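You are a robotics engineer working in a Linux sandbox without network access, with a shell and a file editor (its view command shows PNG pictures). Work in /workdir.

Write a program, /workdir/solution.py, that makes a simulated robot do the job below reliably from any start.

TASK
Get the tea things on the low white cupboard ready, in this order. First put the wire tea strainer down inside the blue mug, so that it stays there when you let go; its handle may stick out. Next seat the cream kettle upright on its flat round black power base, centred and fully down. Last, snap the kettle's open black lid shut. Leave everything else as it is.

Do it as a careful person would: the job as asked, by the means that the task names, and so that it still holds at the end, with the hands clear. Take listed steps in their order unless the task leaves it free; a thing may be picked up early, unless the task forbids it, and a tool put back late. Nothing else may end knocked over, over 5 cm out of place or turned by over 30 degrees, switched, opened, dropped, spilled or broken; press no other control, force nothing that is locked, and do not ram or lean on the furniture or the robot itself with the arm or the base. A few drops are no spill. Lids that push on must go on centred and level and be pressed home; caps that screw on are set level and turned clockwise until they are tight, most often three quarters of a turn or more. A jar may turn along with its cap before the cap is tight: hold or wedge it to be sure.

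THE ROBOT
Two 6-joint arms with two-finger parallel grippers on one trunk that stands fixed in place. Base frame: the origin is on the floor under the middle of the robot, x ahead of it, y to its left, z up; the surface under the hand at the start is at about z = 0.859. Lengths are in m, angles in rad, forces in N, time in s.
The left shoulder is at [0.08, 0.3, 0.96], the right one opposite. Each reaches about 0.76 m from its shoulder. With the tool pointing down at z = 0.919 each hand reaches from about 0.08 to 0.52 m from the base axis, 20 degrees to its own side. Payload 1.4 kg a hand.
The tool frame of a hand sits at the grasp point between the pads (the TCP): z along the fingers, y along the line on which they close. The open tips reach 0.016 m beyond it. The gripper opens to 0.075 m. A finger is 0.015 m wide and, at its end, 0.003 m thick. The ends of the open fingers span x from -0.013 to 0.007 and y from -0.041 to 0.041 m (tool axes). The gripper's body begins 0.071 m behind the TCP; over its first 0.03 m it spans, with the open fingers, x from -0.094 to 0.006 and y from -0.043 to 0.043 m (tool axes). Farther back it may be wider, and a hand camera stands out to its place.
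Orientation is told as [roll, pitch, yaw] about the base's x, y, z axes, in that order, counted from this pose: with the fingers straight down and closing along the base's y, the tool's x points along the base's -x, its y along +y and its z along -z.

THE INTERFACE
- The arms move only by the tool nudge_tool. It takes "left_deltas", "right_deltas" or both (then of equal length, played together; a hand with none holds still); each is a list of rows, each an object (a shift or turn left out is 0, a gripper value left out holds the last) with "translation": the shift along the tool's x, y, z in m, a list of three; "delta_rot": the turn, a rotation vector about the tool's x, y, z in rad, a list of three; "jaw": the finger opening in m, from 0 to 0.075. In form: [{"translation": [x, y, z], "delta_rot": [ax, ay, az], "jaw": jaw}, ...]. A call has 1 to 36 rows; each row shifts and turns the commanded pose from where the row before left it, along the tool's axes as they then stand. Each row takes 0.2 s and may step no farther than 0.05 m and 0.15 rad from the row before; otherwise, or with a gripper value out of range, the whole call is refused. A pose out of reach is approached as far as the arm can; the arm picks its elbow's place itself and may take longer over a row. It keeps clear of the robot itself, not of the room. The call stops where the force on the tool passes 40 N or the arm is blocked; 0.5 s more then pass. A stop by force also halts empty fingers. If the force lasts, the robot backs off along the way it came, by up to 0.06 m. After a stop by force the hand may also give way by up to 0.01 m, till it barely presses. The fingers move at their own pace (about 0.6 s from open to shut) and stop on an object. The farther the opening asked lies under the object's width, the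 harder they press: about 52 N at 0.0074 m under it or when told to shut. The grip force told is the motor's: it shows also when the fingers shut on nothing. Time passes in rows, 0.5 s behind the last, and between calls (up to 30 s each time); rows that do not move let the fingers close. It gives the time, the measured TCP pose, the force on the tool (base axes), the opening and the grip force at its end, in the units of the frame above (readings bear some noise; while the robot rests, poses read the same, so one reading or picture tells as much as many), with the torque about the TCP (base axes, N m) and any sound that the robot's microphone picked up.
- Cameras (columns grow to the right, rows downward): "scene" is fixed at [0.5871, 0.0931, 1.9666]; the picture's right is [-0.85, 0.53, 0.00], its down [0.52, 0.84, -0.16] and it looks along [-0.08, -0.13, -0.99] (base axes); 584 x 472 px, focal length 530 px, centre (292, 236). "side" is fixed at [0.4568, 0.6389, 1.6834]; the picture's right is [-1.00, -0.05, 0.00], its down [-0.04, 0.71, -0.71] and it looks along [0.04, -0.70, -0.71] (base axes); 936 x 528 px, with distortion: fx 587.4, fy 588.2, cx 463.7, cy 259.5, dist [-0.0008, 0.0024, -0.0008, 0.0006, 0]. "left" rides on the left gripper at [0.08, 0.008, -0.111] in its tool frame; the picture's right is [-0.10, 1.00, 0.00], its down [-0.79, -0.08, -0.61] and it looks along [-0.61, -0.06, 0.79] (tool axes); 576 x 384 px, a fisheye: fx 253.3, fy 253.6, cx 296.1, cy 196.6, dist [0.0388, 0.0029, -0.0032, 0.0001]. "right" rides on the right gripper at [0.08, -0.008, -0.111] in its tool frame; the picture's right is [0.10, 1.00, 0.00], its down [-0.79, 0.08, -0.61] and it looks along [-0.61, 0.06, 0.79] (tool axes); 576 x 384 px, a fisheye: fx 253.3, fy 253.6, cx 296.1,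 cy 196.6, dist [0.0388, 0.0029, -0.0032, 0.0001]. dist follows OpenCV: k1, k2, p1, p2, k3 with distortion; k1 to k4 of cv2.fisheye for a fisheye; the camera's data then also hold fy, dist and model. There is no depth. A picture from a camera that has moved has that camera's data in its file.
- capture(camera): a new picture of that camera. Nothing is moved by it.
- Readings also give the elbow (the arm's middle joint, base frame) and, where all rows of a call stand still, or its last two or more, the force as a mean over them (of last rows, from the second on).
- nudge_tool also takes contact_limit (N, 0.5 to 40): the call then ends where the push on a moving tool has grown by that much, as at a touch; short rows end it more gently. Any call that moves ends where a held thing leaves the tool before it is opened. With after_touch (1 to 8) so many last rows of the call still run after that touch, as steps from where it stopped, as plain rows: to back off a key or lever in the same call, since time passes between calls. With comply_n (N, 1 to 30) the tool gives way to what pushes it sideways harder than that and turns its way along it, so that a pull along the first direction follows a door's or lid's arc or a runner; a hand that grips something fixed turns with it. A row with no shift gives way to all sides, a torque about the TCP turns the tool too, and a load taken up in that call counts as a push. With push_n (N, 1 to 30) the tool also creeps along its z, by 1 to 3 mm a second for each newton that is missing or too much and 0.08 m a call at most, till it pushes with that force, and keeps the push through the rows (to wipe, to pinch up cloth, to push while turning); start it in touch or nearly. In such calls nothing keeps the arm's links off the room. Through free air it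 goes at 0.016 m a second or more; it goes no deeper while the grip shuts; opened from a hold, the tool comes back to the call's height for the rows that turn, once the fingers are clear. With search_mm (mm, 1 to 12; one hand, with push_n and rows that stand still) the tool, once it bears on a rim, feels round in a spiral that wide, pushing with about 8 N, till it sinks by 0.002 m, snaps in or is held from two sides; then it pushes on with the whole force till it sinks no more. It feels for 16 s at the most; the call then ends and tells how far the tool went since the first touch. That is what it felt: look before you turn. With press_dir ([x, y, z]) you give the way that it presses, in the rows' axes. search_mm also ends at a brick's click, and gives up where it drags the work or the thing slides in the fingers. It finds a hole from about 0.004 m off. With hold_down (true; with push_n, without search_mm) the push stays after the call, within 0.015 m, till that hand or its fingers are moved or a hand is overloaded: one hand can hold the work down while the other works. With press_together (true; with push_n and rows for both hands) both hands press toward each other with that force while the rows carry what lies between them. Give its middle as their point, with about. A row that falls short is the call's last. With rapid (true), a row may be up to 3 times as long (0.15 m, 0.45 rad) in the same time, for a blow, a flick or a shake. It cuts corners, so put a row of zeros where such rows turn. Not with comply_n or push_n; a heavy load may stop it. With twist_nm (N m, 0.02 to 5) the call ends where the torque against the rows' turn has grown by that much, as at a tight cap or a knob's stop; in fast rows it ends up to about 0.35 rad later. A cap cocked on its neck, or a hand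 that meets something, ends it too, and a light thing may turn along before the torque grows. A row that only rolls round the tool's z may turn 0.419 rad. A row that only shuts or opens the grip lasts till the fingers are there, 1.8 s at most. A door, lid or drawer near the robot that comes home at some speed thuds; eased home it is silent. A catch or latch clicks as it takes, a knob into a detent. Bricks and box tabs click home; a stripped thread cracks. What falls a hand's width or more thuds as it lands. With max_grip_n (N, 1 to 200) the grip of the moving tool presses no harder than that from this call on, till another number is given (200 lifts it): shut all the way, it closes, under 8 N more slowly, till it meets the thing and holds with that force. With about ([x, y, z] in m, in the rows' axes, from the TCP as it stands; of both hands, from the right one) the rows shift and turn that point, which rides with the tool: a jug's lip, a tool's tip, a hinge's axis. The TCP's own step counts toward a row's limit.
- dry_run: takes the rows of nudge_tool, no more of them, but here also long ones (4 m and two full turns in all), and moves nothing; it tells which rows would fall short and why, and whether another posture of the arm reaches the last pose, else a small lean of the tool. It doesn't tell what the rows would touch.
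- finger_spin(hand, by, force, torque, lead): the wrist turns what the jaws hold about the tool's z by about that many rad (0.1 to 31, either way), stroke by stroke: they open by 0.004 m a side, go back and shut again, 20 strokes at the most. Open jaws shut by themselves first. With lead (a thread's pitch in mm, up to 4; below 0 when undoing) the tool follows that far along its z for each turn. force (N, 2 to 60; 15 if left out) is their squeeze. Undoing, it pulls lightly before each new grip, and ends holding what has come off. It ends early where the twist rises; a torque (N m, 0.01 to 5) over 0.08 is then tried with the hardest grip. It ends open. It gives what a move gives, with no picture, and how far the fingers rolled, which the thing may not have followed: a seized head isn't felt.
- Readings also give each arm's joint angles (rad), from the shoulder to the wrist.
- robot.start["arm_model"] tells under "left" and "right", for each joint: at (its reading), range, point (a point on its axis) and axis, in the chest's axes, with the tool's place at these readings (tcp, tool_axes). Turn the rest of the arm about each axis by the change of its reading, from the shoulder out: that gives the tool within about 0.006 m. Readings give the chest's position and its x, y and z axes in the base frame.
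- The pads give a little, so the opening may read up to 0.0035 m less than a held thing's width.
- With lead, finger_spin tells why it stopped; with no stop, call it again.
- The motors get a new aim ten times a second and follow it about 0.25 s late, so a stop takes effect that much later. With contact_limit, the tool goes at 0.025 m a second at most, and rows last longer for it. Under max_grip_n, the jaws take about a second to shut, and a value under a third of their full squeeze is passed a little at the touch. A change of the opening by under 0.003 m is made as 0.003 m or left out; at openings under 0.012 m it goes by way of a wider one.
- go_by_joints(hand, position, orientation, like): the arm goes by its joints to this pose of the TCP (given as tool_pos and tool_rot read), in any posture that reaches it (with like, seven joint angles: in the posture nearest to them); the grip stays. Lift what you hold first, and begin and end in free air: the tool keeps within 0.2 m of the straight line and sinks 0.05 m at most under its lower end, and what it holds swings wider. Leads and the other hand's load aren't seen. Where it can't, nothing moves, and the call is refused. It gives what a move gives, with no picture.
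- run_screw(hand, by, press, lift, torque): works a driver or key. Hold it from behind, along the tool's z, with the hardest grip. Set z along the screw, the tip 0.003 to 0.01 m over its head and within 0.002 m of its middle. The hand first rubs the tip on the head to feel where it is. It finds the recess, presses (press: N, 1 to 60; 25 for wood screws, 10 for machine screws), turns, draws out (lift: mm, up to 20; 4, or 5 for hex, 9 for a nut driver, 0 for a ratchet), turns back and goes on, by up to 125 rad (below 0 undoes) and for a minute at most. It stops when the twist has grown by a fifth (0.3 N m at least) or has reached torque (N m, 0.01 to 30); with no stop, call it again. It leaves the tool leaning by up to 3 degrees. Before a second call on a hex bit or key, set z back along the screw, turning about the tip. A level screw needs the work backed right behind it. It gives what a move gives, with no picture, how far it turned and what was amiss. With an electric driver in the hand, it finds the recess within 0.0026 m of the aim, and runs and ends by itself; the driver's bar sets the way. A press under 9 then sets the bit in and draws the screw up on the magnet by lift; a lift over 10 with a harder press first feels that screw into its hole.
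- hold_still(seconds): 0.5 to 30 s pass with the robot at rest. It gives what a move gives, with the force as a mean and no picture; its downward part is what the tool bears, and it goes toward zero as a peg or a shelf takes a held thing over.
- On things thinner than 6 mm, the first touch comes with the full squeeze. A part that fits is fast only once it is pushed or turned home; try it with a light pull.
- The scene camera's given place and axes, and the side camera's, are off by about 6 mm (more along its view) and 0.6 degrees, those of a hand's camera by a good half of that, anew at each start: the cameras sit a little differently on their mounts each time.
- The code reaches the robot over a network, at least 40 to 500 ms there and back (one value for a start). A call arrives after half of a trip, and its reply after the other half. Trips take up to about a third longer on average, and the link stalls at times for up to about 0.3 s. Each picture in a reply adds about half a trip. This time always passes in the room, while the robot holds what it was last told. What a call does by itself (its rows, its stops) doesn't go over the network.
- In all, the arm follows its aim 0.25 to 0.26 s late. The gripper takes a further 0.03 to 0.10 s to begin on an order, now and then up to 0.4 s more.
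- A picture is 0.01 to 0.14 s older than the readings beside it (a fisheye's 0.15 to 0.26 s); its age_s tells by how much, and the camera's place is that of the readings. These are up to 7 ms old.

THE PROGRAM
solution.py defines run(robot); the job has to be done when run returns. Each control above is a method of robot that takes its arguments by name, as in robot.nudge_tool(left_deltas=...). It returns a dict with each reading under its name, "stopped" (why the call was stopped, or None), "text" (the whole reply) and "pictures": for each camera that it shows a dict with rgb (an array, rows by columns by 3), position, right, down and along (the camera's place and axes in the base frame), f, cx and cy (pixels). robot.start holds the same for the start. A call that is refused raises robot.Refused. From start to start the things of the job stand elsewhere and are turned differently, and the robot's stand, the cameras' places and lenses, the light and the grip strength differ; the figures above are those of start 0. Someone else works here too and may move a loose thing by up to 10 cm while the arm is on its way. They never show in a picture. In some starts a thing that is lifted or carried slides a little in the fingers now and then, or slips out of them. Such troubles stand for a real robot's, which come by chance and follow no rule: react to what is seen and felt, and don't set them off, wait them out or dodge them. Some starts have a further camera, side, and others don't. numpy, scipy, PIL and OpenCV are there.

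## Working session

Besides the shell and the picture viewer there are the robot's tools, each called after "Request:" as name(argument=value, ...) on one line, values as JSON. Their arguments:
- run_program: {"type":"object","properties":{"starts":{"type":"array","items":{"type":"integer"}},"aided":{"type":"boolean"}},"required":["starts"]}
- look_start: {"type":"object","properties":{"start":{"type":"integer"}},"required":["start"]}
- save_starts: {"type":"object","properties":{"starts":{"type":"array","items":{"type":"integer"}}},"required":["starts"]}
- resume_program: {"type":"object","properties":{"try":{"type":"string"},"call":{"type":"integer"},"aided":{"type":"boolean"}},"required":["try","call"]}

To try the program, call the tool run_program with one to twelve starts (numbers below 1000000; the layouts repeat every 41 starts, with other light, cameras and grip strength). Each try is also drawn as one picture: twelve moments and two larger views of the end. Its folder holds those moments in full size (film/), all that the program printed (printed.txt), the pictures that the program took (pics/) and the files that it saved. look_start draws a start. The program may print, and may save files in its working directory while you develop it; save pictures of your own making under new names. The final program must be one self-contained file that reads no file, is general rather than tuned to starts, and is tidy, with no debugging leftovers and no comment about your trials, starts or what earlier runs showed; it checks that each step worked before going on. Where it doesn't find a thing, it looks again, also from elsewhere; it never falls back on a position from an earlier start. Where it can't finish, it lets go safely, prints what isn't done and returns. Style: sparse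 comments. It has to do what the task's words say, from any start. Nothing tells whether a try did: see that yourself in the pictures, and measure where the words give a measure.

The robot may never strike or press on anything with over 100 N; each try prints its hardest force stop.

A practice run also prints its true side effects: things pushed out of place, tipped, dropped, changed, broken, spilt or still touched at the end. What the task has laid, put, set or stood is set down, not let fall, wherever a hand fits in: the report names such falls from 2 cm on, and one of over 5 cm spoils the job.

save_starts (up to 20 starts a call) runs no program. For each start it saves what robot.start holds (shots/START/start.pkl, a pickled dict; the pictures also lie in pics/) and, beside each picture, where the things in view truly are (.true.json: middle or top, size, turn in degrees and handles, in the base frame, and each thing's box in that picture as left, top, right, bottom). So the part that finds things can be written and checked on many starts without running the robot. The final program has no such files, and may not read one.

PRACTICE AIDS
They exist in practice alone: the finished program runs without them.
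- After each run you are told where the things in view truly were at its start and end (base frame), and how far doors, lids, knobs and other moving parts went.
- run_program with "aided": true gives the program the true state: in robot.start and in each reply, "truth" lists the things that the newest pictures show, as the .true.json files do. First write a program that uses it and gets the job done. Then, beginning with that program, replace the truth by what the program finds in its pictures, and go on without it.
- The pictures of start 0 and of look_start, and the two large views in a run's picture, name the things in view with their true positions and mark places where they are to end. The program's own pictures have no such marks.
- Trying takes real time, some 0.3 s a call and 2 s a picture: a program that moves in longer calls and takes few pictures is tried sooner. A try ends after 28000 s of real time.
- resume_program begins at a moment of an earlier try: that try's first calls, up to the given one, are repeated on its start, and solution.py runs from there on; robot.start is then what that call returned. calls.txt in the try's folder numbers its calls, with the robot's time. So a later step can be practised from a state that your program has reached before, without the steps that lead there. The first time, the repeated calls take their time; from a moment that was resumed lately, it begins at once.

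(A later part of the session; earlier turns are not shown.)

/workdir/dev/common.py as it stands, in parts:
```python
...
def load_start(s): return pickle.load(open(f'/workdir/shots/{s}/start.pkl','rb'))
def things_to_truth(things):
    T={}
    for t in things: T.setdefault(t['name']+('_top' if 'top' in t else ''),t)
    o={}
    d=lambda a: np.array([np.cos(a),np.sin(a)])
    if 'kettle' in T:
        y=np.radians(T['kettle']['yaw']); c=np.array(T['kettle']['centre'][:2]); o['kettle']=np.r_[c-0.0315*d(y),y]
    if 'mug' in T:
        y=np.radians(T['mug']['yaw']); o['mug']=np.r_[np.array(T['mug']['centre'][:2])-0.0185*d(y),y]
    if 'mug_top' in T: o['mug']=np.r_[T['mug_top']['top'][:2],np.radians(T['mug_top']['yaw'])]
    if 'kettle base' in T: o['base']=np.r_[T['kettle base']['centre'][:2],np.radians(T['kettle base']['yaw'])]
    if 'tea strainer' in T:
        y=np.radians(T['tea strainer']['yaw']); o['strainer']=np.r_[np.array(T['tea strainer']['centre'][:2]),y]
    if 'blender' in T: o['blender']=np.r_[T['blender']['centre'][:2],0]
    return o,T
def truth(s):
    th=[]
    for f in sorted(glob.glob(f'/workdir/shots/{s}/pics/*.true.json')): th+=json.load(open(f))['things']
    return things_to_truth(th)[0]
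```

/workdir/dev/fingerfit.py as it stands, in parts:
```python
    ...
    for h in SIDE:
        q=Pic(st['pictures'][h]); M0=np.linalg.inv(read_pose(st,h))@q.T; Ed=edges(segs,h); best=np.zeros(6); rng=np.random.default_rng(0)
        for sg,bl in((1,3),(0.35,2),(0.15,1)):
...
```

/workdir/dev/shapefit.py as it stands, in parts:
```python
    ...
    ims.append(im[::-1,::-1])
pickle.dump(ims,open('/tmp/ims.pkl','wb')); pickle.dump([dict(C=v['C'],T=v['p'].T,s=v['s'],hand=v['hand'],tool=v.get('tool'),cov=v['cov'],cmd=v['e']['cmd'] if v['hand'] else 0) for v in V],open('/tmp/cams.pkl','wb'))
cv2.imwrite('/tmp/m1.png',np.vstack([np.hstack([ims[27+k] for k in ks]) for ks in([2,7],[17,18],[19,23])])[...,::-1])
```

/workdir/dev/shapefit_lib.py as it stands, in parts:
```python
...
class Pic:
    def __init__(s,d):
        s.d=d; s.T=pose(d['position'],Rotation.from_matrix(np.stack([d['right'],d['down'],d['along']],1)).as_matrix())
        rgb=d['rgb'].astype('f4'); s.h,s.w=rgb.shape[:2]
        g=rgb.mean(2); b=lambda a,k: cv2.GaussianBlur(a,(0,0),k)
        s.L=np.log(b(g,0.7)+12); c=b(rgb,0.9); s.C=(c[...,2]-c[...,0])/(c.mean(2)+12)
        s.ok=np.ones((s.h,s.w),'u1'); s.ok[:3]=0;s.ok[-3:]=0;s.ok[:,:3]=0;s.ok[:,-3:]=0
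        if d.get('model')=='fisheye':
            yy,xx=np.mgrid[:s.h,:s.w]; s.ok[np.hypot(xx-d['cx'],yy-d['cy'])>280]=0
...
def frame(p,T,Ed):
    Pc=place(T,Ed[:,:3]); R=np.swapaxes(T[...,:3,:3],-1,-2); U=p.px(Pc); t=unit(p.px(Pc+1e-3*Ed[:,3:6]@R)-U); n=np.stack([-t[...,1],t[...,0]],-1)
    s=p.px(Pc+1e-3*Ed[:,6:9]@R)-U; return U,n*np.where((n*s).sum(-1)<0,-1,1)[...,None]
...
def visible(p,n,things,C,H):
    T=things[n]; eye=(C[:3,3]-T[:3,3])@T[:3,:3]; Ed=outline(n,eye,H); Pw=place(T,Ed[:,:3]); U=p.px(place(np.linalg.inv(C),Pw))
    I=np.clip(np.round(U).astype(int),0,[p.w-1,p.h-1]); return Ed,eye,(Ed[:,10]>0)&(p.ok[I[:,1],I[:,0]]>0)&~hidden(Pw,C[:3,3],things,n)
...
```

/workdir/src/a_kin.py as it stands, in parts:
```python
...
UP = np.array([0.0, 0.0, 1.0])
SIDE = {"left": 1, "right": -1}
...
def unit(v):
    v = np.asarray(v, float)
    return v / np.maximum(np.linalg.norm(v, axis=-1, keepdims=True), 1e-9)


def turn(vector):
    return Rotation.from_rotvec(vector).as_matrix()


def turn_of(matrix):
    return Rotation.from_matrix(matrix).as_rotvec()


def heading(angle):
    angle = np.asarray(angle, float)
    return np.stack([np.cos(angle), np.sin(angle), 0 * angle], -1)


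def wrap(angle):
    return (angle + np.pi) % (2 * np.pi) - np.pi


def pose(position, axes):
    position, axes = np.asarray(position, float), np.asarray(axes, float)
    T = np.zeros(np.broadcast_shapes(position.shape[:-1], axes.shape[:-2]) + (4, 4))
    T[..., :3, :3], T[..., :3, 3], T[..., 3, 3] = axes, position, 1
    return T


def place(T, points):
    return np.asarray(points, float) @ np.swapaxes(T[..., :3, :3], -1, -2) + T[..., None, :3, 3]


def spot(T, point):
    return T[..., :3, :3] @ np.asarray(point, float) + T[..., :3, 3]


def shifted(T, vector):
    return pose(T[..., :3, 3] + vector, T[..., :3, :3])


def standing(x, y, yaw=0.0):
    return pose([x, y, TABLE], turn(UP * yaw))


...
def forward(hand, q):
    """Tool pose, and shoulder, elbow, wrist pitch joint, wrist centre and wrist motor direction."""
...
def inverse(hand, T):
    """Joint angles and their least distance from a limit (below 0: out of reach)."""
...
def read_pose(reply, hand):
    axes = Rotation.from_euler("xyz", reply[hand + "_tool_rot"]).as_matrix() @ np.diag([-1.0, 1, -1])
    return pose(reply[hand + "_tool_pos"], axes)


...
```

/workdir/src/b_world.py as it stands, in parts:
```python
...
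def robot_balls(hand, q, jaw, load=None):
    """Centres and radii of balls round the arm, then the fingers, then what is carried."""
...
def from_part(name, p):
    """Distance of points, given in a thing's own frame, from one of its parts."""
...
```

View /tmp/m1.png

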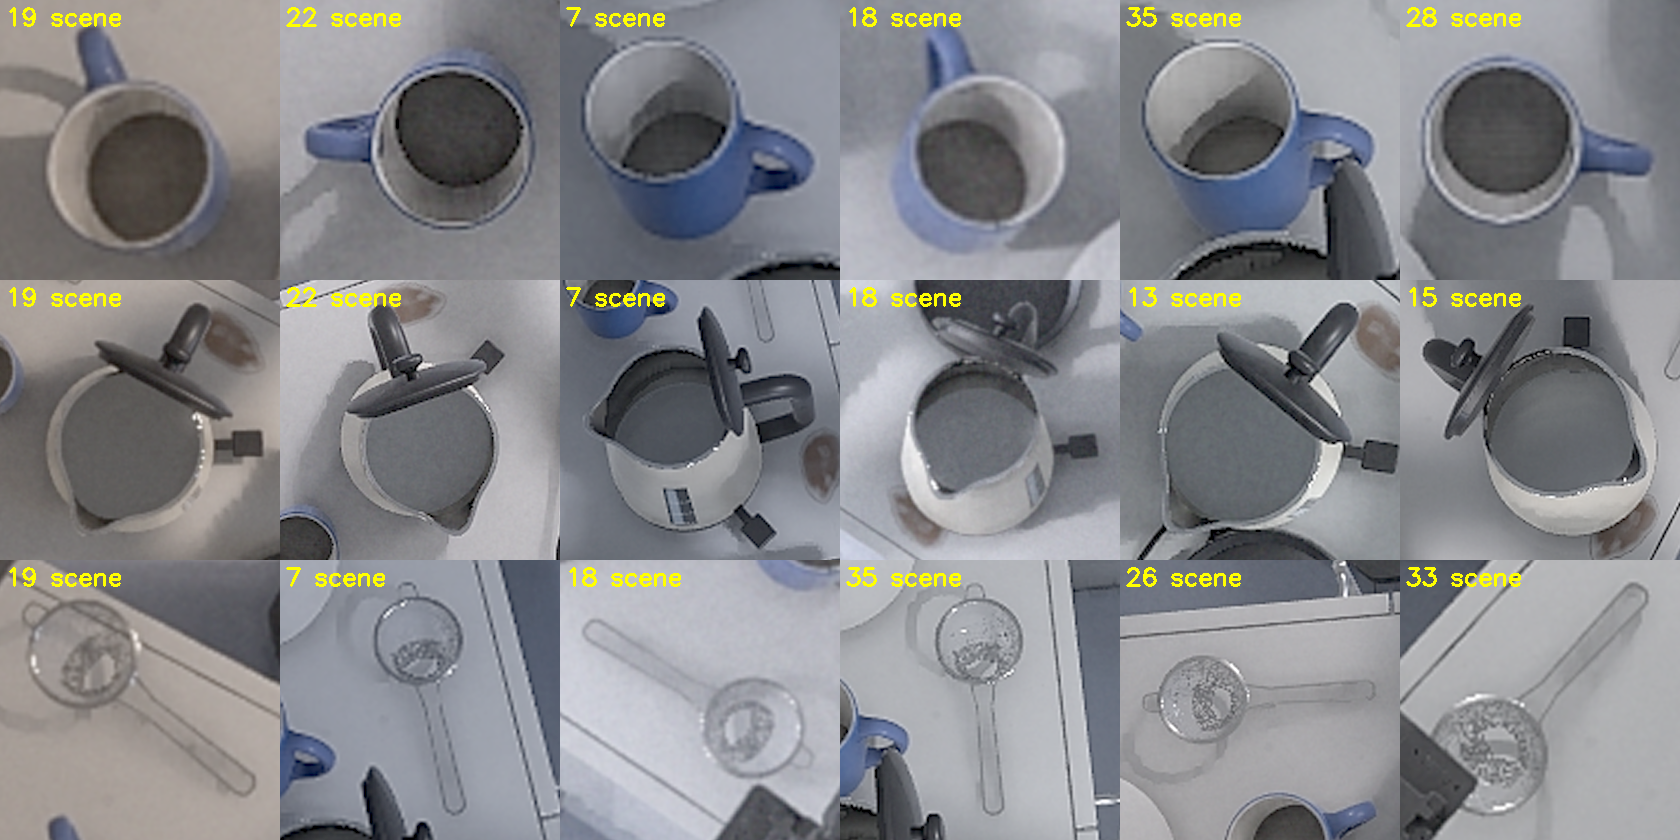

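```bash
cd /workdir; cat > src/c_shapes.py <<'E'
# ---------------------------------------------------------------- outlines
# An outline is a table of edge points: place, tangent, outward direction and kind.
# A thing's frame stands on the surface with x toward its handle; the strainer's lies in its ring, x away from the handle.

DARK, BLUE, CREAM, WIRE = range(4)
X_AXIS, Y_AXIS = np.eye(3)[:2]
HINGE = np.array([0.062, 0.0, 0.199])
LID_OPEN = 1.43
RING_RADIUS, STRAINER_LENGTH = 0.0335, 0.14
BASE_FLOOR, MUG_FLOOR, MUG_HEIGHT = 0.018, 0.007, 0.095
CUPBOARD_FRONT, CUPBOARD_BACK = -0.1936, 0.27


def edges(points, along, outward, kind, keep=True):
    n = len(points)
    table = np.hstack([points, np.broadcast_to(along, (n, 3)), np.broadcast_to(outward, (n, 3)), np.full((n, 1), kind)])
    return table[np.broadcast_to(keep, n)]


def moved_edges(T, table):
    axes = T[:3, :3].T
    return np.hstack([place(T, table[:, :3]), table[:, 3:6] @ axes, table[:, 6:9] @ axes, table[:, 9:]])


def circle(radius, z, n=40):
    a = (np.arange(n) + 0.5) * 2 * np.pi / n
    return heading(a) * radius + UP * z, heading(a + np.pi / 2), heading(a)


def line(a, b, outward, kind, n):
    a, d = np.asarray(a, float), np.subtract(b, a)
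    return edges(a + d * ((np.arange(n) + 0.5) / n)[:, None], unit(d), outward, kind)


def facing(eye, points, normals):
    return (unit(eye - points) * normals).sum(1)


def flanks(eye, heights, radii, kind, n):
    z = np.linspace(heights[0] + 0.01, heights[-1] - 0.012, n)
    r = np.interp(z, heights, radii)
    slope = (np.interp(z + 1e-3, heights, radii) - r)[:, None] / 1e-3
    c = (r + slope[:, 0] * (eye[2] - z)) / max(np.hypot(eye[0], eye[1]), 1e-6)
    outs = [heading(np.arctan2(eye[1], eye[0]) + s * np.arccos(np.clip(c, -1, 1))) for s in (1, -1)]
    return [edges(o * r[:, None] + UP * z[:, None], o * slope + UP, o - UP * slope, kind, np.abs(c) < 0.9) for o in outs]


def tube(eye, path, radius, kind):
    middle = np.insert(np.array(path, float), 1, 0, axis=1)
    along = unit(np.gradient(middle, axis=0))
    across = np.cross(along, unit(eye - middle))
    keep = np.linalg.norm(across, axis=1) > 0.4
    return [edges(middle + s * radius * unit(across), along, s * unit(across), kind, keep) for s in (1, -1)]


def lid_pose(angle):
    return pose(HINGE, turn(Y_AXIS * angle)) @ pose([-0.06, 0, 0], np.eye(3))


def lid_outline(eye, angle):
    """The lid as a lens, without its tip and hinge."""
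    T, half = lid_pose(angle), np.array([0.0592, 0.0592, 0.0085])
    view = unit(spot(np.linalg.inv(T), eye) / half)
    u = unit(np.cross(view, [0.3, 0.2, 1]))
    _, along, out = circle(1, 0, 36)
    basis = np.stack([u, np.cross(view, u), view])
    along, out = along @ basis, out @ basis
    keep = (np.abs(out[:, 1]) > 0.4) | (np.abs(out[:, 2]) > 0.5)
    return moved_edges(T, edges(out * half + [0, 0, 0.001], unit(along * half), unit(out / half), DARK, keep))


def kettle_outline(eye, lid):
    p, t, o = circle(0.078, 0.0, 56)
    front = facing(eye, p, o) > 0.15
    parts = [edges(p, t, -UP, DARK, front), edges(circle(0.0787, 0.0137, 56)[0], t, UP, DARK, front)]
    parts += flanks(eye, [0.015, 0.04, 0.08, 0.19], [0.0787, 0.077, 0.0726, 0.0594], CREAM, 12)
    if lid > 0.5 and eye[2] > 0.3:
        p, t, o = circle(0.0556, 0.19)
        parts.append(edges(p, t, o, DARK, (o[:, 0] > -0.72) & (o[:, 0] < 0.75)))
    path = [(0.078, 0.177), (0.088, 0.178), (0.098, 0.178), (0.107, 0.174), (0.115, 0.167), (0.12, 0.157)]
    path += [(0.1216 + 0.0051 * k, 0.146 - 0.076 * k) for k in np.linspace(0, 1, 9)]
    path += [(0.1255, 0.061), (0.1205, 0.052), (0.112, 0.0445), (0.102, 0.041), (0.092, 0.039)]
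    parts += tube(eye, path, 0.0106, DARK)
    parts.append(lid_outline(eye, lid))
    if eye[2] > 0.3:
        near, far, half, z = 0.099, 0.123, 0.0125, 0.026
        paddle = [line((near, s * half, z), (far, s * half, z), s * Y_AXIS, DARK, 3) for s in (1, -1)]
        paddle.append(line((far, -half, z), (far, half, z), X_AXIS, DARK, 3))
        parts.append(moved_edges(pose([0, 0, 0], turn(-1.047 * UP)), np.vstack(paddle)))
    return parts


def mug_outline(eye):
    p, t, o = circle(0.036, 0.0, 28)
    front = facing(eye, p, o) > 0.15
    parts = [edges(p, t, -UP, BLUE, front), edges(circle(0.0382, 0.0922, 28)[0], t, UP, BLUE, front)]
    parts += flanks(eye, [0, 0.095], [0.0362, 0.0384], BLUE, 7)
    parts += tube(eye, [(0.047, 0.078), (0.055, 0.078), (0.063, 0.073), (0.069, 0.064), (0.071, 0.054),
                        (0.069, 0.044), (0.062, 0.035), (0.052, 0.029)], 0.0065, BLUE)
    if unit(eye)[2] > 0.8:
        parts.append(edges(circle(0.0372, 0.094, 28)[0], t, -o, DARK))
        p = circle(0.031, 0.009, 28)[0]
        at_rim = p + (eye - p) * (MUG_HEIGHT - 0.009) / (eye[2] - 0.009)
        parts.append(edges(p, t, o, DARK, np.hypot(at_rim[:, 0], at_rim[:, 1]) < 0.032))
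    return parts


def base_outline(eye):
    p, t, o = circle(0.0892, 0.0, 64)
    front = facing(eye, p, o)
    return [edges(p, t, o, DARK, front > 0), edges(circle(0.0897, 0.0186, 64)[0], t, o, DARK, front <= 0)]


def strainer_outline():
    parts = [edges(*circle(RING_RADIUS, 0, 44), WIRE)]
    for s in (1, -1):
        parts.append(line((-0.038, s * 0.0075, -0.001), (-0.085, s * 0.0061, -0.001), Y_AXIS, WIRE, 8))
        parts.append(line((-0.085, s * 0.0061, -0.001), (-0.133, s * 0.0075, -0.0015), Y_AXIS, WIRE, 8))
    p, t, o = circle(0.0075, -0.0015, 12)
    parts.append(edges(p + [0.0075 - STRAINER_LENGTH, 0, 0], t, o, WIRE, o[:, 0] < 0))
    return parts


def blender_outline(eye):
    p, t, o = circle(0.0515, 0.148, 28)
    parts = [edges(p, t, -UP, DARK, facing(eye, p, o) > 0.15)]
    p, t, o = circle(0.0362, 0, 20)
    dial = moved_edges(pose([-0.08, 0, 0.0806], turn(-1.51 * Y_AXIS)), edges(p, t, o, DARK))
    parts.append(dial[unit(eye - dial[:, :3])[:, 0] < -0.4])
    parts.append(edges(*circle(0.0735, 0.356), DARK, eye[2] > 0.8))
    if eye[2] > 0.8:
        parts += [line((-0.085, -0.034, 0.081), (-0.085, 0.034, 0.081), -X_AXIS, DARK, 8)]
    parts.append(line((CUPBOARD_FRONT, -0.1, -0.003), (CUPBOARD_FRONT, 0.68, -0.003), X_AXIS, WIRE, 36))
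    return parts


def finger_outline(hand):
    """The open fingers as the hand's own camera sees them."""
    lines = [((0.005, -0.0409, 0.0117), (0.005, -0.0449, -0.0102), -Y_AXIS),
             ((0.005, -0.0445, -0.0099), (0.005, -0.0619, -0.0515), -Y_AXIS),
             ((0.005, 0.0416, 0.011), (0.005, 0.0457, -0.0118), Y_AXIS),
             ((0.005, 0.0456, -0.0114), (0.005, 0.0611, -0.0483), Y_AXIS),
             ((0.005, 0.0615, -0.0491), (0.005, 0.0617, -0.0674), Y_AXIS),
             ((-0.0088, -0.0375, 0.0136), (-0.0495, -0.0375, -0.0458), Y_AXIS),
             ((-0.0036, 0.0375, 0.0152), (-0.0371, 0.0375, -0.0369), -Y_AXIS),
             ((-0.0016, -0.0159, -0.071), (-0.0017, 0.002, -0.071), UP),
             ((0.005, 0.0083, -0.0636), (0.005, 0.0237, -0.0637), UP)]
    table = np.vstack([line(a, b, out, DARK, 7) for a, b, out in lines])
    table[:, [1, 4, 7]] *= SIDE[hand]
    return [table]


def gripper_hulls(jaw):
    hulls = [[(x, y, z) for x in (-0.095, 0.003) for y in (-0.047, 0.047) for z in (-0.068, -0.1)]]
    finger = [(0.005, 0, 0.016), (0.005, 0.003, 0.016), (-0.008, 0, 0.016), (0.005, 0.008, -0.011),
              (0.005, 0.024, -0.05), (0.005, 0.024, -0.068), (0.005, 0, -0.068), (-0.05, 0, -0.046), (-0.05, 0.02, -0.068)]
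    hulls += [[(x, s * (jaw / 2 + y), z) for x, y, z in finger] for s in (1, -1)]
    return [np.array(h) for h in hulls]


def outline_parts(name, eye, lid=LID_OPEN):
    if name == "kettle":
        return kettle_outline(eye, lid)
    if name == "strainer":
        return strainer_outline()
    if name in SIDE:
        return finger_outline(name)
    return {"mug": mug_outline, "base": base_outline, "blender": blender_outline}[name](eye)


def outline(name, eye, lid=LID_OPEN):
    return np.vstack(outline_parts(name, eye, lid))


E
cat > src/d_picture.py <<'E'
# ---------------------------------------------------------------- pictures


class Picture:
    TURNS = 16

    def __init__(self, data):
        self.data = data
        self.fisheye = data.get("model") == "fisheye"
        axes = np.stack([data["right"], data["down"], data["along"]], 1)
        self.pose = pose(data["position"], Rotation.from_matrix(axes).as_matrix())
        rgb = data["rgb"].astype(np.float32)
        self.height, self.width = rgb.shape[:2]
        grey, soft = cv2.GaussianBlur(rgb.mean(2), (0, 0), 0.7), cv2.GaussianBlur(rgb, (0, 0), 0.9)
        self.light = np.log(grey + 12)
        self.blue = (soft[..., 2] - soft[..., 0]) / (soft.mean(2) + 12)
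        self.free = np.zeros(grey.shape, np.uint8)
        self.free[4:-4, 4:-4] = 1
        if self.fisheye:
            rows, columns = np.indices(grey.shape)
            self.free[np.hypot(columns - data["cx"], rows - data["cy"]) > 1.1 * data["f"]] = 0
        lit = (grey > np.percentile(grey, 45)) & (self.free > 0)
        grain = [1.48 * np.median(np.abs(a[:, 2:] - a[:, :-2])[lit[:, 1:-1]]) for a in (self.light, self.blue)]
        self.scales = (max(0.2, 8 * grain[0]), max(0.12, 8 * grain[1]), max(0.035, 4 * grain[1]), max(0.05, 5 * grain[0]))
        self.maps = {}

    def pixels(self, points):
        d = self.data
        x, y, z = np.moveaxis(points, -1, 0)
        if self.fisheye:
            r = np.hypot(x, y) + 1e-9
            a = np.minimum(np.arctan2(r, z), 1.6)
            k = d["dist"]
            m = a * (1 + a**2 * (k[0] + a**2 * (k[1] + a**2 * (k[2] + a**2 * k[3])))) / r
        else:
            m = 1 / np.maximum(z, 1e-3)
        return np.stack([d["cx"] - 0.5 + d["f"] * x * m, d["cy"] - 0.5 + d.get("fy", d["f"]) * y * m], -1)

    def cell(self, uv):
        return (np.clip(np.rint(uv[..., 1]), 0, self.height - 1).astype(int),
                np.clip(np.rint(uv[..., 0]), 0, self.width - 1).astype(int))

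    def cover(self, points, margin):
        """Leave out of account what lies behind the hull of these points."""
        mask = np.zeros_like(self.free)
        points = np.vstack([(points + p) / 2 for p in points])
        cv2.fillConvexPoly(mask, cv2.convexHull(self.pixels(points).astype(np.int32)), 1)
        self.free &= 1 - cv2.dilate(mask, np.ones((2 * margin + 1,) * 2, np.uint8))

    def cover_balls(self, centres, radii):
        for centre, radius in zip(centres, radii):
            if centre[2] > 2 * radius:
                size = self.data["f"] * radius / (np.linalg.norm(centre) if self.fisheye else centre[2])
                cv2.circle(self.free, tuple(int(v) for v in self.pixels(centre)), int(size + 2), 0, -1)

    def project(self, T, table):
        """Pixels of an outline and its outward normals there."""
        points, axes = place(T, table[:, :3]), np.swapaxes(T[..., :3, :3], -1, -2)
        uv = self.pixels(points)
        normal = unit(self.pixels(points + 1e-3 * table[:, 3:6] @ axes) - uv)[..., ::-1] * [-1, 1]
        out = self.pixels(points + 1e-3 * table[:, 6:9] @ axes) - uv
        return uv, normal * np.where((normal * out).sum(-1) < 0, -1, 1)[..., None]

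    def strength(self, kind, sample):
        """Edge strength, 1 for a clear edge; sample(layer, k) reads a layer k pixels outward."""
        if kind == WIRE:
            a, b = sample(self.light, 1.8), sample(self.light, -1.8)
            value = np.abs(a + b - 2 * sample(self.light, 0)) - np.abs(a - b)
        else:
            layer = self.light if kind == DARK else self.blue
            value = (sample(layer, 1) - sample(layer, -1)) * (-1 if kind == BLUE else 1)
        return value / self.scales[kind]

    def edge_map(self, kind, spread):
        """For each direction, the strongest edge within about spread pixels."""
        if (kind, spread) not in self.maps:
            if spread:
                disc = cv2.getStructuringElement(cv2.MORPH_ELLIPSE, (2 * spread + 1,) * 2)
                stack = [cv2.GaussianBlur(cv2.dilate(m, disc), (0, 0), 0.6 * spread) for m in self.edge_map(kind, 0)]
            else:
                stack = []
                for dx, dy, _ in heading(np.arange(self.TURNS) * 2 * np.pi / self.TURNS):
                    def sample(layer, k, along=0.0):
                        M = np.float32([[1, 0, along * dy - k * dx], [0, 1, -along * dx - k * dy]])
                        return cv2.warpAffine(layer, M, (self.width, self.height), borderMode=cv2.BORDER_REPLICATE)
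                    value = self.strength(kind, sample)
                    value = np.minimum(sample(value, 0, 1.5), sample(value, 0, -1.5))
                    stack.append((np.clip(1.25 * value - 0.25, 0, 1) * 255 * self.free).astype(np.uint8))
            self.maps[kind, spread] = np.array(stack)
        return self.maps[kind, spread]

    def support(self, T, table, spread, unseen=0.25):
        """Mean edge strength along the outline for each of many poses in the camera's frame."""
        totals = []
        for batch in np.array_split(T, max(1, len(T) * len(table) // 200000)):
            uv, normal = self.project(batch, table)
            way = np.rint(np.arctan2(normal[..., 1], normal[..., 0]) * self.TURNS / (2 * np.pi)).astype(int) % self.TURNS
            rows, columns = self.cell(uv)
            value = np.zeros(way.shape)
            for kind in np.unique(table[:, 9]).astype(int):
                m = table[:, 9] == kind
                value[:, m] = self.edge_map(kind, spread)[way[:, m], rows[:, m], columns[:, m]] / 255
            totals.append(np.where(self.free[rows, columns], value, unseen).mean(1))
        return np.concatenate(totals)

    def nearest_edges(self, uv, normal, kinds, reach):
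        """Offset along each normal to the best edge within about reach pixels, and its clearness."""
        steps = np.arange(-reach - 1, reach + 1.01, 0.5)
        value = np.zeros((len(uv), len(steps)))
        for kind in np.unique(kinds).astype(int):
            m = kinds == kind

            def sample(layer, k):
                at = uv[m, None] + normal[m, None] * (steps + k)[:, None]
                return cv2.remap(layer, at.astype(np.float32), None, cv2.INTER_LINEAR, borderMode=cv2.BORDER_REPLICATE)
            value[m] = self.strength(kind, sample)
        peak = (value[:, 1:-1] >= value[:, 2:]) & (value[:, 1:-1] > value[:, :-2])
        merit = peak * np.sqrt(np.maximum(value[:, 1:-1], 0)) * np.exp(-0.5 * (steps[1:-1] / reach) ** 2)
        i, n = merit.argmax(1) + 1, np.arange(len(uv))
        left, top, right = value[n, i - 1], value[n, i], value[n, i + 1]
        offset = steps[i] + 0.25 * np.clip((right - left) / np.maximum(2 * top - left - right, 1e-6), -1, 1)
        return offset, np.clip(1.5 * top - 0.45, 0, 1) * (merit.max(1) > 0)


E
cat > src/e_sight.py <<'E'
# ---------------------------------------------------------------- where everything is

THINGS = ("kettle", "mug", "base", "strainer", "blender")
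BLOCKS = ("scene", "left joints", "right joints", "left mount", "right mount", "wobble") + THINGS
BLOCK = {name: slice(6 * i, 6 * i + 6) for i, name in enumerate(BLOCKS)}
DOUBT = {"scene": [0.005, 0.005, 0.009, 0.008, 0.008, 0.008],
         "joints": [0.012, 0.03, 0.04, 0.045, 0.03, 0.05],
         "mount": [0.003, 0.003, 0.005, 0.005, 0.005, 0.005],
         "wobble": [0.0012, 0.0012, 0.0012, 0.004, 0.004, 0.004],
         "kettle": [0.008, 0.008, 0.0004, 0.002, 0.002, 0.08],
         "mug": [0.008, 0.008, 0.0004, 0.002, 0.002, 0.2],
         "base": [0.008, 0.008, 0.002, 0.02, 0.02, 0.001],
         "strainer": [0.008, 0.008, 0.002, 0.04, 0.02, 0.08],
         "blender": [0.012, 0.012, 0.0004, 0.002, 0.002, 0.004]}
LYING = pose([0, 0, 0.033], turn(-0.235 * Y_AXIS))
OVERTURNED = pose([0, 0, 0.003], turn(np.pi * X_AXIS))
SEARCH_X, SEARCH_Y = (0.28, 0.86), (-0.56, 0.46)


def small_pose(v):
    return pose(v[..., :3], turn(v[..., 3:]))


def pose_change(A, B):
    D = np.linalg.inv(A) @ B
    return np.concatenate([D[..., :3, 3], turn_of(D[..., :3, :3])], -1)


def yaw_of(T):
    return np.arctan2(T[1, 0], T[0, 0])


def tilt_of(T):
    return np.arccos(np.clip(T[2, 2], -1, 1))


class Sight:
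    """One Kalman filter over the cameras' mounts, the joints' offsets and the poses of the things."""

    def __init__(self):
        self.rng = np.random.default_rng(0)
        self.value = {name: np.zeros(6) if "joints" in name else np.eye(4) for name in BLOCKS if name not in THINGS}
        self.cov = np.diag(np.concatenate([DOUBT[name.split()[-1]] for name in BLOCKS]) ** 2)
        self.holder = {}
        self.joints, self.jaw = {}, {}
        self.lid = LID_OPEN

    def read(self, reply):
        for hand in SIDE:
            self.joints[hand] = inverse(hand, read_pose(reply, hand))[0]
            self.jaw[hand] = reply[hand + "_gripper_width"]

    def posture(self, hand):
        return self.joints[hand] + self.value[hand + " joints"]

    def tool(self, hand):
        return forward(hand, self.posture(hand))[0]

    def where(self, name):
        return self.tool(self.holder[name]) @ self.value[name] if name in self.holder else self.value[name]

    def loosen(self, name, doubt):
        self.cov[BLOCK[name], BLOCK[name]] += np.diag(np.square(doubt))

    def put(self, name, T, doubt=None, holder=None):
        self.value[name] = T
        self.holder.pop(name, None)
        if holder:
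            self.holder[name] = holder
        self.cov[BLOCK[name]], self.cov[:, BLOCK[name]] = 0, 0
        self.loosen(name, DOUBT[name] if doubt is None else doubt)

    def forget(self, name):
        self.value.pop(name, None)
        self.holder.pop(name, None)

    def frames(self, camera, picture, x):
        """Poses of the camera, the tools and the things for changes x of the state."""
        def block(name):
            return self.value[name] @ small_pose(x[..., BLOCK[name]])

        poses = {h: forward(h, self.posture(h) + x[..., BLOCK[h + " joints"]])[0] for h in SIDE}
        if camera in SIDE:
            poses[camera] = poses[camera] @ block("wobble")
            mount = np.linalg.inv(forward(camera, self.joints[camera])[0]) @ picture.pose
            poses["camera"] = poses[camera] @ mount @ block(camera + " mount")
        else:
            poses["camera"] = picture.pose @ block("scene")
        for name in THINGS:
            if name in self.value:
                poses[name] = poses[self.holder[name]] @ block(name) if name in self.holder else block(name)
        return poses

    def now(self, camera, picture):
        return self.frames(camera, picture, np.zeros(len(self.cov)))

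    def mask_robot(self, camera, picture):
        poses = self.now(camera, picture)
        seen_from = np.linalg.inv(poses["camera"])
        for hand in SIDE:
            if hand == camera:
                for hull in gripper_hulls(self.jaw[hand]):
                    picture.cover(place(seen_from @ poses[hand], hull), 4)
            else:
                centres, radii = robot_balls(hand, self.posture(hand), self.jaw[hand])
                picture.cover_balls(place(seen_from, centres), radii + 0.002)

    def in_view(self, picture, poses, name):
        """The part of a thing's outline that nothing hides, and what share of it that is."""
        T, eye = poses[name], poses["camera"][:3, 3]
        table = outline(name, spot(np.linalg.inv(T), eye), self.lid)
        points = place(T, table[:, :3])
        keep = picture.free[picture.cell(picture.pixels(place(np.linalg.inv(poses["camera"]), points)))] > 0
        far = np.linalg.norm(eye - points, axis=1, keepdims=True)
        rays = points[:, None] + ((eye - points) / far)[:, None] * np.minimum(np.arange(0.012, 0.42, 0.011), far)[..., None]
        for part in ("kettle", "kettle handle", "kettle lid", "mug", "blender"):
            owner = part.split()[0]
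            if owner not in poses or name in SIDE or (part == "kettle lid" and self.lid < 1) or (owner == name != "kettle"):
                continue
            gap = from_part(part, (rays - poses[owner][:3, 3]) @ poses[owner][:3, :3]).min(1)
            keep &= gap > (-0.007 if owner == name else 0.001)
        return table[keep], keep.mean()

    def agreement(self, picture, poses, name):
        """Share of the visible outline that lies on edges, and the share that is visible."""
        table, share = self.in_view(picture, poses, name)
        if len(table) < 8:
            return 0.0, 0.0
        uv, normal = picture.project(np.linalg.inv(poses["camera"]) @ poses[name], table)
        offset, clear = picture.nearest_edges(uv, normal, table[:, 9], 2)
        return float(np.mean(clear * (np.abs(offset) < (1.8 if picture.fisheye else 1.2)))), share

    def rough_fit(self, camera, picture, names):
        """The change of state that brings the outlines near to the edges, by sampling."""
        poses = self.now(camera, picture)
        tables = {name: self.in_view(picture, poses, name)[0] for name in names}
        tables = {name: table[::1 + len(table) // 70] for name, table in tables.items() if len(table) >= 8}
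        values, vectors = np.linalg.eigh(self.cov)
        root = vectors * np.sqrt(np.maximum(values, 0))
        best = np.zeros((1, len(root)))
        for width, spread, count in ((1.2, 6, 1500), (0.5, 4, 900), (0.25, 2, 700), (0.12, 1, 500)) if tables else ():
            draws = best[self.rng.integers(len(best), size=count)] + width * self.rng.normal(size=(count, len(root))) @ root.T
            draws = np.vstack([best, draws, np.zeros(len(root))])
            poses = self.frames(camera, picture, draws)
            seen_from = np.linalg.inv(poses["camera"])
            merit = sum(len(t) * picture.support(seen_from @ poses[name], t, spread) for name, t in tables.items())
            best = draws[np.argsort(-merit)[:8]]
        return best[0]

    def fit(self, camera, picture, names, x):
        """Iterated Kalman update from the change x; gives the new change and covariance."""
        n = len(x)
        prior = np.linalg.inv(self.cov + 1e-12 * np.eye(n))
        information = prior
        for reach in (5, 4, 3, 3, 2, 2) if picture.fisheye else (3, 3, 2, 2, 1.5):
            probes = self.frames(camera, picture, x + 1e-5 * np.vstack([np.zeros(n), np.eye(n)]))
            poses = {name: T[0] for name, T in probes.items()}
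            information, pull = prior.copy(), -prior @ x
            for name in names:
                table = self.in_view(picture, poses, name)[0]
                if len(table) < 8:
                    continue
                seen = np.linalg.inv(probes["camera"]) @ probes[name]
                link = pose_change(seen[0], seen[1:]).T / 1e-5
                uv, normal = picture.project(seen[0], table)
                offset, clear = picture.nearest_edges(uv, normal, table[:, 9], reach)
                weight = clear / (1 + (2.5 * offset / reach) ** 2)
                nudged = picture.pixels(place(seen[0] @ small_pose(1e-5 * np.eye(6)), table[:, :3]))
                J = ((nudged - uv) * normal).sum(-1).T / 1e-5
                H = J.T @ (J * weight[:, None])
                # The shapes are known to about half a millimetre, however many points agree.
                trust = np.linalg.inv(np.eye(6) + H @ np.diag(np.square([4e-4] * 3 + [3e-3] * 3)))
                information += link.T @ trust @ H @ link
                pull += link.T @ trust @ J.T @ (weight * offset)
            x = x + np.linalg.solve(information, pull)
        cov = np.linalg.inv(information)
        return x, (cov + cov.T) / 2

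    def update(self, camera, picture, names):
        """Takes in a picture; tells for each thing how well it agrees and how much of it is in view."""
        names = [name for name in names if name in self.value or name in SIDE]
        fits = []
        for start in (np.zeros(len(self.cov)), self.rough_fit(camera, picture, names)):
            x, cov = self.fit(camera, picture, names, start)
            poses = self.frames(camera, picture, x)
            verdict = {name: self.agreement(picture, poses, name) for name in names}
            surprise = x @ np.linalg.solve(self.cov + 1e-12 * np.eye(len(x)), x)
            fits.append((sum(good * share for good, share in verdict.values()) - 0.002 * surprise, x, cov, verdict))
        _, x, self.cov, verdict = max(fits, key=lambda f: f[0])
        for name in self.value:
            change = x[BLOCK[name]]
            self.value[name] = self.value[name] + change if "joints" in name else self.value[name] @ small_pose(change)
        self.put("wobble", np.eye(4))
        return verdict

    def search(self, camera, picture, name, lie=np.eye(4), near=None, radius=0.13):
        """Best pose of a thing that rests on the cupboard as lie, anywhere or near a place."""
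        poses = self.now(camera, picture)
        seen_from, eye = np.linalg.inv(poses["camera"]), poses["camera"][:3, 3]
        step, cell = 0.008, 0.2
        turns = [0.0] if name in ("base", "blender") else np.arange(-np.pi, np.pi, np.pi / 18)
        xs, ys = (SEARCH_X, SEARCH_Y) if near is None else [(c - radius, c + radius) for c in near[:2]]
        found = []
        for x0 in np.arange(*xs, cell):
            for y0 in np.arange(*ys, cell):
                grid = np.mgrid[x0:min(x0 + cell, xs[1]):step, y0:min(y0 + cell, ys[1]):step, 0:1].reshape(3, -1).T
                for yaw in turns:
                    T = standing(0, 0, yaw) @ lie
                    table = outline(name, spot(np.linalg.inv(shifted(T, grid.mean(0))), eye), self.lid)
                    merit = picture.support(seen_from @ shifted(T, grid), table[::1 + len(table) // 45], 3)
                    found.append((merit.max(), shifted(T, grid[merit.argmax()])))
        found.sort(key=lambda f: -f[0])
        best, tried = (0.0, None), []
        for _, T in found:
            if any(np.abs(pose_change(T, other) / ([0.03] * 3 + [0.5] * 3)).max() < 1 for other in tried):
                continue
            tried.append(T)
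            for width, spread in ((1.0, 2), (0.4, 1), (0.15, 1)):
                table = self.in_view(picture, {**poses, name: T}, name)[0]
                if len(table) < 8:
                    break
                d = self.rng.normal(size=(200, 3)) * width * [0.005, 0.005, 0.09 * (len(turns) > 1)]
                draws = pose(T[:3, 3] + d * [1, 1, 0], turn(d[:, 2:] * UP) @ T[:3, :3])
                T = draws[picture.support(seen_from @ draws, table, spread).argmax()]
            good, share = self.agreement(picture, {**poses, name: T}, name)
            best = max(best, (good * share + 0.25 * (1 - share), T), key=lambda b: b[0])
            if len(tried) >= 8:
                break
        return best


E
cat > dev/load.py <<'E'
import sys,time; sys.path[:0]=['/workdir/dev']
from common import *
for _f in sorted(glob.glob('/workdir/src/[a-y]_*.py')): exec(compile(open(_f).read(),_f,'exec'))
def draw(sight,camera,pic,k=1.5,names=None):
    im=cv2.resize((255*(pic.data['rgb']/255.)**0.7).astype('u1'),None,fx=k,fy=k,interpolation=cv2.INTER_CUBIC); poses=sight.now(camera,pic)
    for n in names or THINGS:
        if n not in poses: continue
        t=sight.in_view(pic,poses,n)[0]
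        if len(t)<2: continue
        uv,nn=pic.project(np.linalg.inv(poses['camera'])@poses[n],t); d,q=pic.nearest_edges(uv,nn,t[:,9],2)
        for u,dd,qq in zip(uv,d,q): cv2.circle(im,tuple(np.round((u+0.5)*k-0.5).astype(int)),1,(0,255,0) if qq>0.3 and abs(dd)<1.3 else (255,0,0),-1)
    return im[::-1,::-1].copy() if pic.fisheye else im
def sheet(ims,nc,out='/tmp/m1.png'):
    H=max(i.shape[0] for i in ims);W=max(i.shape[1] for i in ims); M=np.zeros((-(-len(ims)//nc)*H,nc*W,3),'u1')
    for k,i in enumerate(ims): M[k//nc*H:k//nc*H+i.shape[0],k%nc*W:k%nc*W+i.shape[1]]=i
    cv2.imwrite(out,M[...,::-1])
def true_pose(tr,n):
    T=standing(*tr[n]); return T@pose([0.045,0,0],np.eye(3))@LYING if n=='strainer' else T
E
cat > dev/t_detect.py <<'E'
exec(open('/workdir/dev/load.py').read())
from multiprocessing import Pool
cv2.setNumThreads(1)
def one(s):
    st=load_start(s); tr=truth(s); S=Sight(); S.read(st); p=Picture(st['pictures']['scene']); S.mask_robot('scene',p); t=time.time(); m={}
    for n in ('kettle','blender','base','mug','strainer'):
        m[n],T=S.search('scene',p,n,LYING if n=='strainer' else np.eye(4)); S.put(n,T)
    v=S.update('scene',p,THINGS); o=f'{s:2d} {time.time()-t:.0f}s '
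    for n in THINGS:
        T=true_pose(tr,n); d=(S.value[n]-T)[:2,3]*1e3; a=np.degrees(wrap(yaw_of(S.value[n])-yaw_of(T)))*(n!='base')
        o+=f'{n[:3]} {d[0]:4.0f}{d[1]:4.0f}{a:4.0f} q{v[n][0]:.2f}/{v[n][1]:.1f}{"!" if np.abs(d).max()>35 or abs(a)>12 else " "}|'
    return o,draw(S,'scene',p)
if __name__=='__main__':
    R=Pool(2).map(one,list(map(int,sys.argv[1:])) or range(40),1)
    for o,_ in R: print(o)
    pickle.dump([i for _,i in R],open('/tmp/ims.pkl','wb'))
E
export OMP_NUM_THREADS=1; time python3 dev/t_detect.py
```

```text
 0 9s ket   -2   8   1 q0.60/0.8 |mug   -3   7 128 q0.49/1.0!|bas   -2   6  -0 q0.91/1.0 |str   -2   8   0 q0.84/1.0 |ble   -2   8  -0 q0.96/0.8 |
 1 8s ket   18   4   1 q0.82/0.9 |mug   17   6  -1 q0.60/1.0 |bas   17   3   0 q0.92/1.0 |str   20   5   1 q0.89/0.9 |ble   20   6   0 q0.75/0.9 |
 2 9s ket   -4   6   0 q0.82/0.7 |mug   -6   5   1 q0.61/1.0 |bas   -3   2   0 q0.91/1.0 |str   -5   5   0 q0.98/1.0 |ble   -5   5  -0 q0.87/0.7 |
 3 9s ket    3   3   1 q0.68/0.9 |mug    1   2  -2 q0.46/1.0 |bas    2   1   0 q0.92/0.9 |str    4   2   0 q0.81/1.0 |ble    4   3   0 q0.91/0.9 |
 4 8s ket    9  -8   0 q0.82/0.8 |mug   12  -8  51 q0.45/1.0!|bas    9  -9  -0 q0.97/0.9 |str   12  -9   0 q0.87/1.0 |ble   12  -7   0 q0.78/0.9 |
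 5 8s ket   -9   6  -0 q0.72/0.8 |mug   -9   5  -7 q0.45/1.0 |bas   -7   6  -0 q0.82/1.0 |str   -9   5  -0 q0.80/1.0 |ble  -10   5  -0 q0.85/0.6 |
 6 9s ket   10 -15   0 q0.80/0.9 |mug    9 -18   1 q0.62/1.0 |bas   10 -16   0 q0.95/0.9 |str    9 -19   0 q0.94/0.6 |ble    8 -19  -0 q0.82/0.6 |
 7 8s ket    9 -10  -0 q0.85/0.8 |mug    9 -10  -0 q0.68/1.0 |bas   10 -13  -0 q0.98/1.0 |str   10 -11   0 q0.96/1.0 |ble   10 -11   0 q0.84/0.9 |
 8 8s ket    6  -2   0 q0.75/0.8 |mug    7  -1  -1 q0.66/1.0 |bas    7  -4   0 q0.98/1.0 |str    7  -2  -0 q0.89/0.8 |ble    8   0  -0 q0.93/0.5 |
 9 8s ket    5  10  -0 q0.78/0.8 |mug    5  11   0 q0.60/0.9 |bas    9   8   0 q0.94/0.5 |str    5  12   0 q0.90/0.7 |ble    4-125  -0 q0.54/0.5!|
10 8s ket   -3   8   0 q0.78/0.9 |mug   -2  10  31 q0.40/0.9!|bas   -2   8  -0 q0.99/0.8 |str   -1   8   0 q0.98/1.0 |ble   -1  10   0 q0.90/1.0 |
11 9s ket    4   2   0 q0.73/0.8 |mug    5   1   1 q0.51/1.0 |bas    5   3  -0 q0.81/0.8 |str    4   1   0 q0.85/1.0 |ble    4   2   0 q0.81/0.6 |
12 8s ket    2 -11  -0 q0.77/0.9 |mug    1 -14  -1 q0.73/1.0 |bas    3 -13   0 q1.00/1.0 |str    0 -13  -1 q0.94/0.9 |ble    0 -15  -0 q0.81/0.7 |
13 8s ket    3  -6  -0 q0.68/0.9 |mug    4  -6   2 q0.54/1.0 |bas    5  -8  -0 q0.96/0.9 |str    2  -6  -0 q0.97/1.0 |ble    2  -6  -0 q0.89/0.9 |
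14 8s ket    5  -2   0 q0.75/0.7 |mug    6  -2 -45 q0.45/1.0!|bas    5  -3   0 q0.97/0.8 |str    4  -2  -1 q0.76/1.0 |ble    6  -3  -0 q0.82/0.5 |
15 9s ket   -6  -5  -0 q0.61/0.7 |mug   -5  -4   1 q0.69/1.0 |bas   -4  -5   0 q0.95/0.8 |str   -5  -5   0 q0.95/1.0 |ble   -5  -5   0 q0.94/0.6 |
16 8s ket    7 -11  -0 q0.79/0.9 |mug    5 -12  -1 q0.56/1.0 |bas   10 -14  -0 q0.77/1.0 |str    6 -12   0 q0.91/1.0 |ble    5 -13  -0 q0.84/0.8 |
17 8s ket   -1   5   1 q0.72/0.8 |mug   -2   4  -1 q0.64/1.0 |bas    0   2   0 q0.95/0.7 |str   -1   5  -0 q0.93/1.0 |ble   -2   4  -0 q0.86/0.6 |
18 8s ket    7  -6  -1 q0.65/0.7 |mug    8  -5  -1 q0.51/1.0 |bas -219-569   0 q0.30/0.6!|str    7  -8   0 q0.78/1.0 |ble    7  -5  -0 q0.95/0.9 |
19 9s ket   -4  -3   0 q0.84/0.8 |mug   -6  -4  -1 q0.53/1.0 |bas   -3  -5   0 q0.98/0.8 |str   -6  -3  -0 q0.92/1.0 |ble   -5  -3  -0 q0.96/0.8 |
20 8s ket    2   0   0 q0.76/0.7 |mug    3   0   2 q0.40/1.0 |bas    1  -1   0 q0.90/0.8 |str    1  -1   0 q0.94/1.0 |ble    2   1   0 q0.85/0.5 |
21 8s ket   -0   5   1 q0.77/0.8 |mug   -2   3 168 q0.56/0.8!|bas    0   0  -0 q0.98/1.0 |str   -1   5  -1 q0.87/0.8 |ble   -0   5  -0 q0.60/0.7 |
22 8s ket  -12  -8   0 q0.59/0.9 |mug  -15  -9   1 q0.49/1.0 |bas  -14 -11  -0 q0.98/1.0 |str  -14  -8   0 q1.00/0.6 |ble  -13  30   0 q0.39/0.8 |
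23 8s ket   -1  -3   0 q0.62/0.7 |mug    0  -4   0 q0.49/1.0 |bas    0  -5  -0 q0.95/0.7 |str    0  -3   0 q0.88/0.9 |ble    1  -2   0 q0.73/0.6 |
24 9s ket   10  -2  -0 q0.75/0.8 |mug   11  -1   0 q0.59/1.0 |bas   15   0  -0 q0.81/0.8 |str   11  -0  -0 q0.89/0.7 |ble   11  -1   0 q0.92/0.7 |
25 8s ket   -0   6   1 q0.68/0.9 |mug   -0   6 -64 q0.55/1.0!|bas   -0   3   0 q0.96/0.9 |str    0   6  -0 q0.95/0.8 |ble    1   6   0 q0.86/0.9 |
26 8s ket   12 -16   0 q0.76/0.8 |mug   13 -17   1 q0.43/1.0 |bas   13 -19   0 q0.94/0.8 |str   12 -17  -0 q0.82/1.0 |ble   13 -17  -0 q0.79/0.6 |
27 8s ket    3  -0   0 q0.74/0.8 |mug    4  -0   0 q0.58/1.0 |bas    5  -3  -0 q0.96/0.8 |str    2  -2  -0 q0.77/1.0 |ble    2 -41  -0 q0.96/0.3!|
28 8s ket   21   2  -0 q0.70/0.9 |mug   24   0   3 q0.50/1.0 |bas   23   1   0 q0.92/0.9 |str   23  -1   1 q0.83/0.8 |ble   22  -0   0 q0.76/0.8 |
29 9s ket   -0   2   0 q0.67/0.8 |mug    2   2 149 q0.44/1.0!|bas    1   1   0 q0.96/1.0 |str    1   1  -0 q0.83/0.9 |ble    2 -30   0 q0.79/0.4 |
30 9s ket    5   6   1 q0.73/0.9 |mug    2   6  -1 q0.72/1.0 |bas    6   2  -0 q0.97/0.9 |str    5   6   0 q0.98/1.0 |ble    4-175  -0 q0.90/0.2!|
31 8s ket   11  -9   0 q0.56/0.9 |mug   11  -7  -0 q0.43/1.0 |bas   11  -9   0 q0.86/0.8 |str   11 -11  -1 q0.51/0.8 |ble   11  -7  -0 q0.87/0.4 |
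32 8s ket    6  -1   0 q0.81/0.9 |mug    6  -2   0 q0.57/0.9 |bas    8  -3  -0 q0.81/1.0 |str    6  -1   0 q0.92/0.9 |ble    6  -3  -0 q0.97/0.4 |
33 8s ket   14   3   0 q0.74/0.8 |mug   14   5  -0 q0.52/1.0 |bas   14   2   0 q0.89/0.9 |str   13   2  -0 q0.88/1.0 |ble   13   3  -0 q0.86/0.6 |
34 8s ket    6   1   0 q0.74/0.9 |mug    6   3  -0 q0.58/1.0 |bas    7   0   0 q0.95/0.7 |str    6   1  -0 q0.67/1.0 |ble    6   2  -0 q0.91/0.5 |
35 9s ket   -1   1   0 q0.79/0.9 |mug   -1   1  -1 q0.70/0.8 |bas   -0  -1  -0 q0.93/0.8 |str    1  -0   0 q0.93/1.0 |ble    1   1   0 q0.86/0.6 |
36 9s ket    3   5   0 q0.74/0.9 |mug    3   5-169 q0.55/1.0!|bas    4   3   0 q0.96/0.8 |str    2   5  -2 q0.68/0.8 |ble    4   7  -0 q0.90/0.8 |
37 8s ket    3  -9  -0 q0.70/0.8 |mug    5 -10  -1 q0.54/1.0 |bas    4 -10   0 q0.89/0.7 |str    5 -11   1 q0.93/1.0 |ble    4  -8  -0 q0.90/0.6 |
38 8s ket   -5  -3   0 q0.79/0.7 |mug   -6  -5 125 q0.58/1.0!|bas   -3  -8  -0 q0.96/1.0 |str   -6  -5  -0 q0.95/1.0 |ble   -7  -5  -0 q0.82/0.7 |
39 8s ket   -0 -22   1 q0.73/0.8 |mug    0 -27  -1 q0.67/1.0 |bas   -0 -27  -0 q1.00/1.0 |str  -80 238 -11 q0.43/1.0!|ble   -1 -26  -0 q0.75/0.8 |
real	2m50.012s
user	5m33.899s
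sys	0m1.345s
```

```bash
cd /workdir; cat > /tmp/t.py <<'E'
exec(open('/workdir/dev/load.py').read())
I=pickle.load(open('/tmp/ims.pkl','rb')); sheet([I[i] for i in (18,9,22,29)],2)
E
python3 /tmp/t.py
```

```text
(no output)
```

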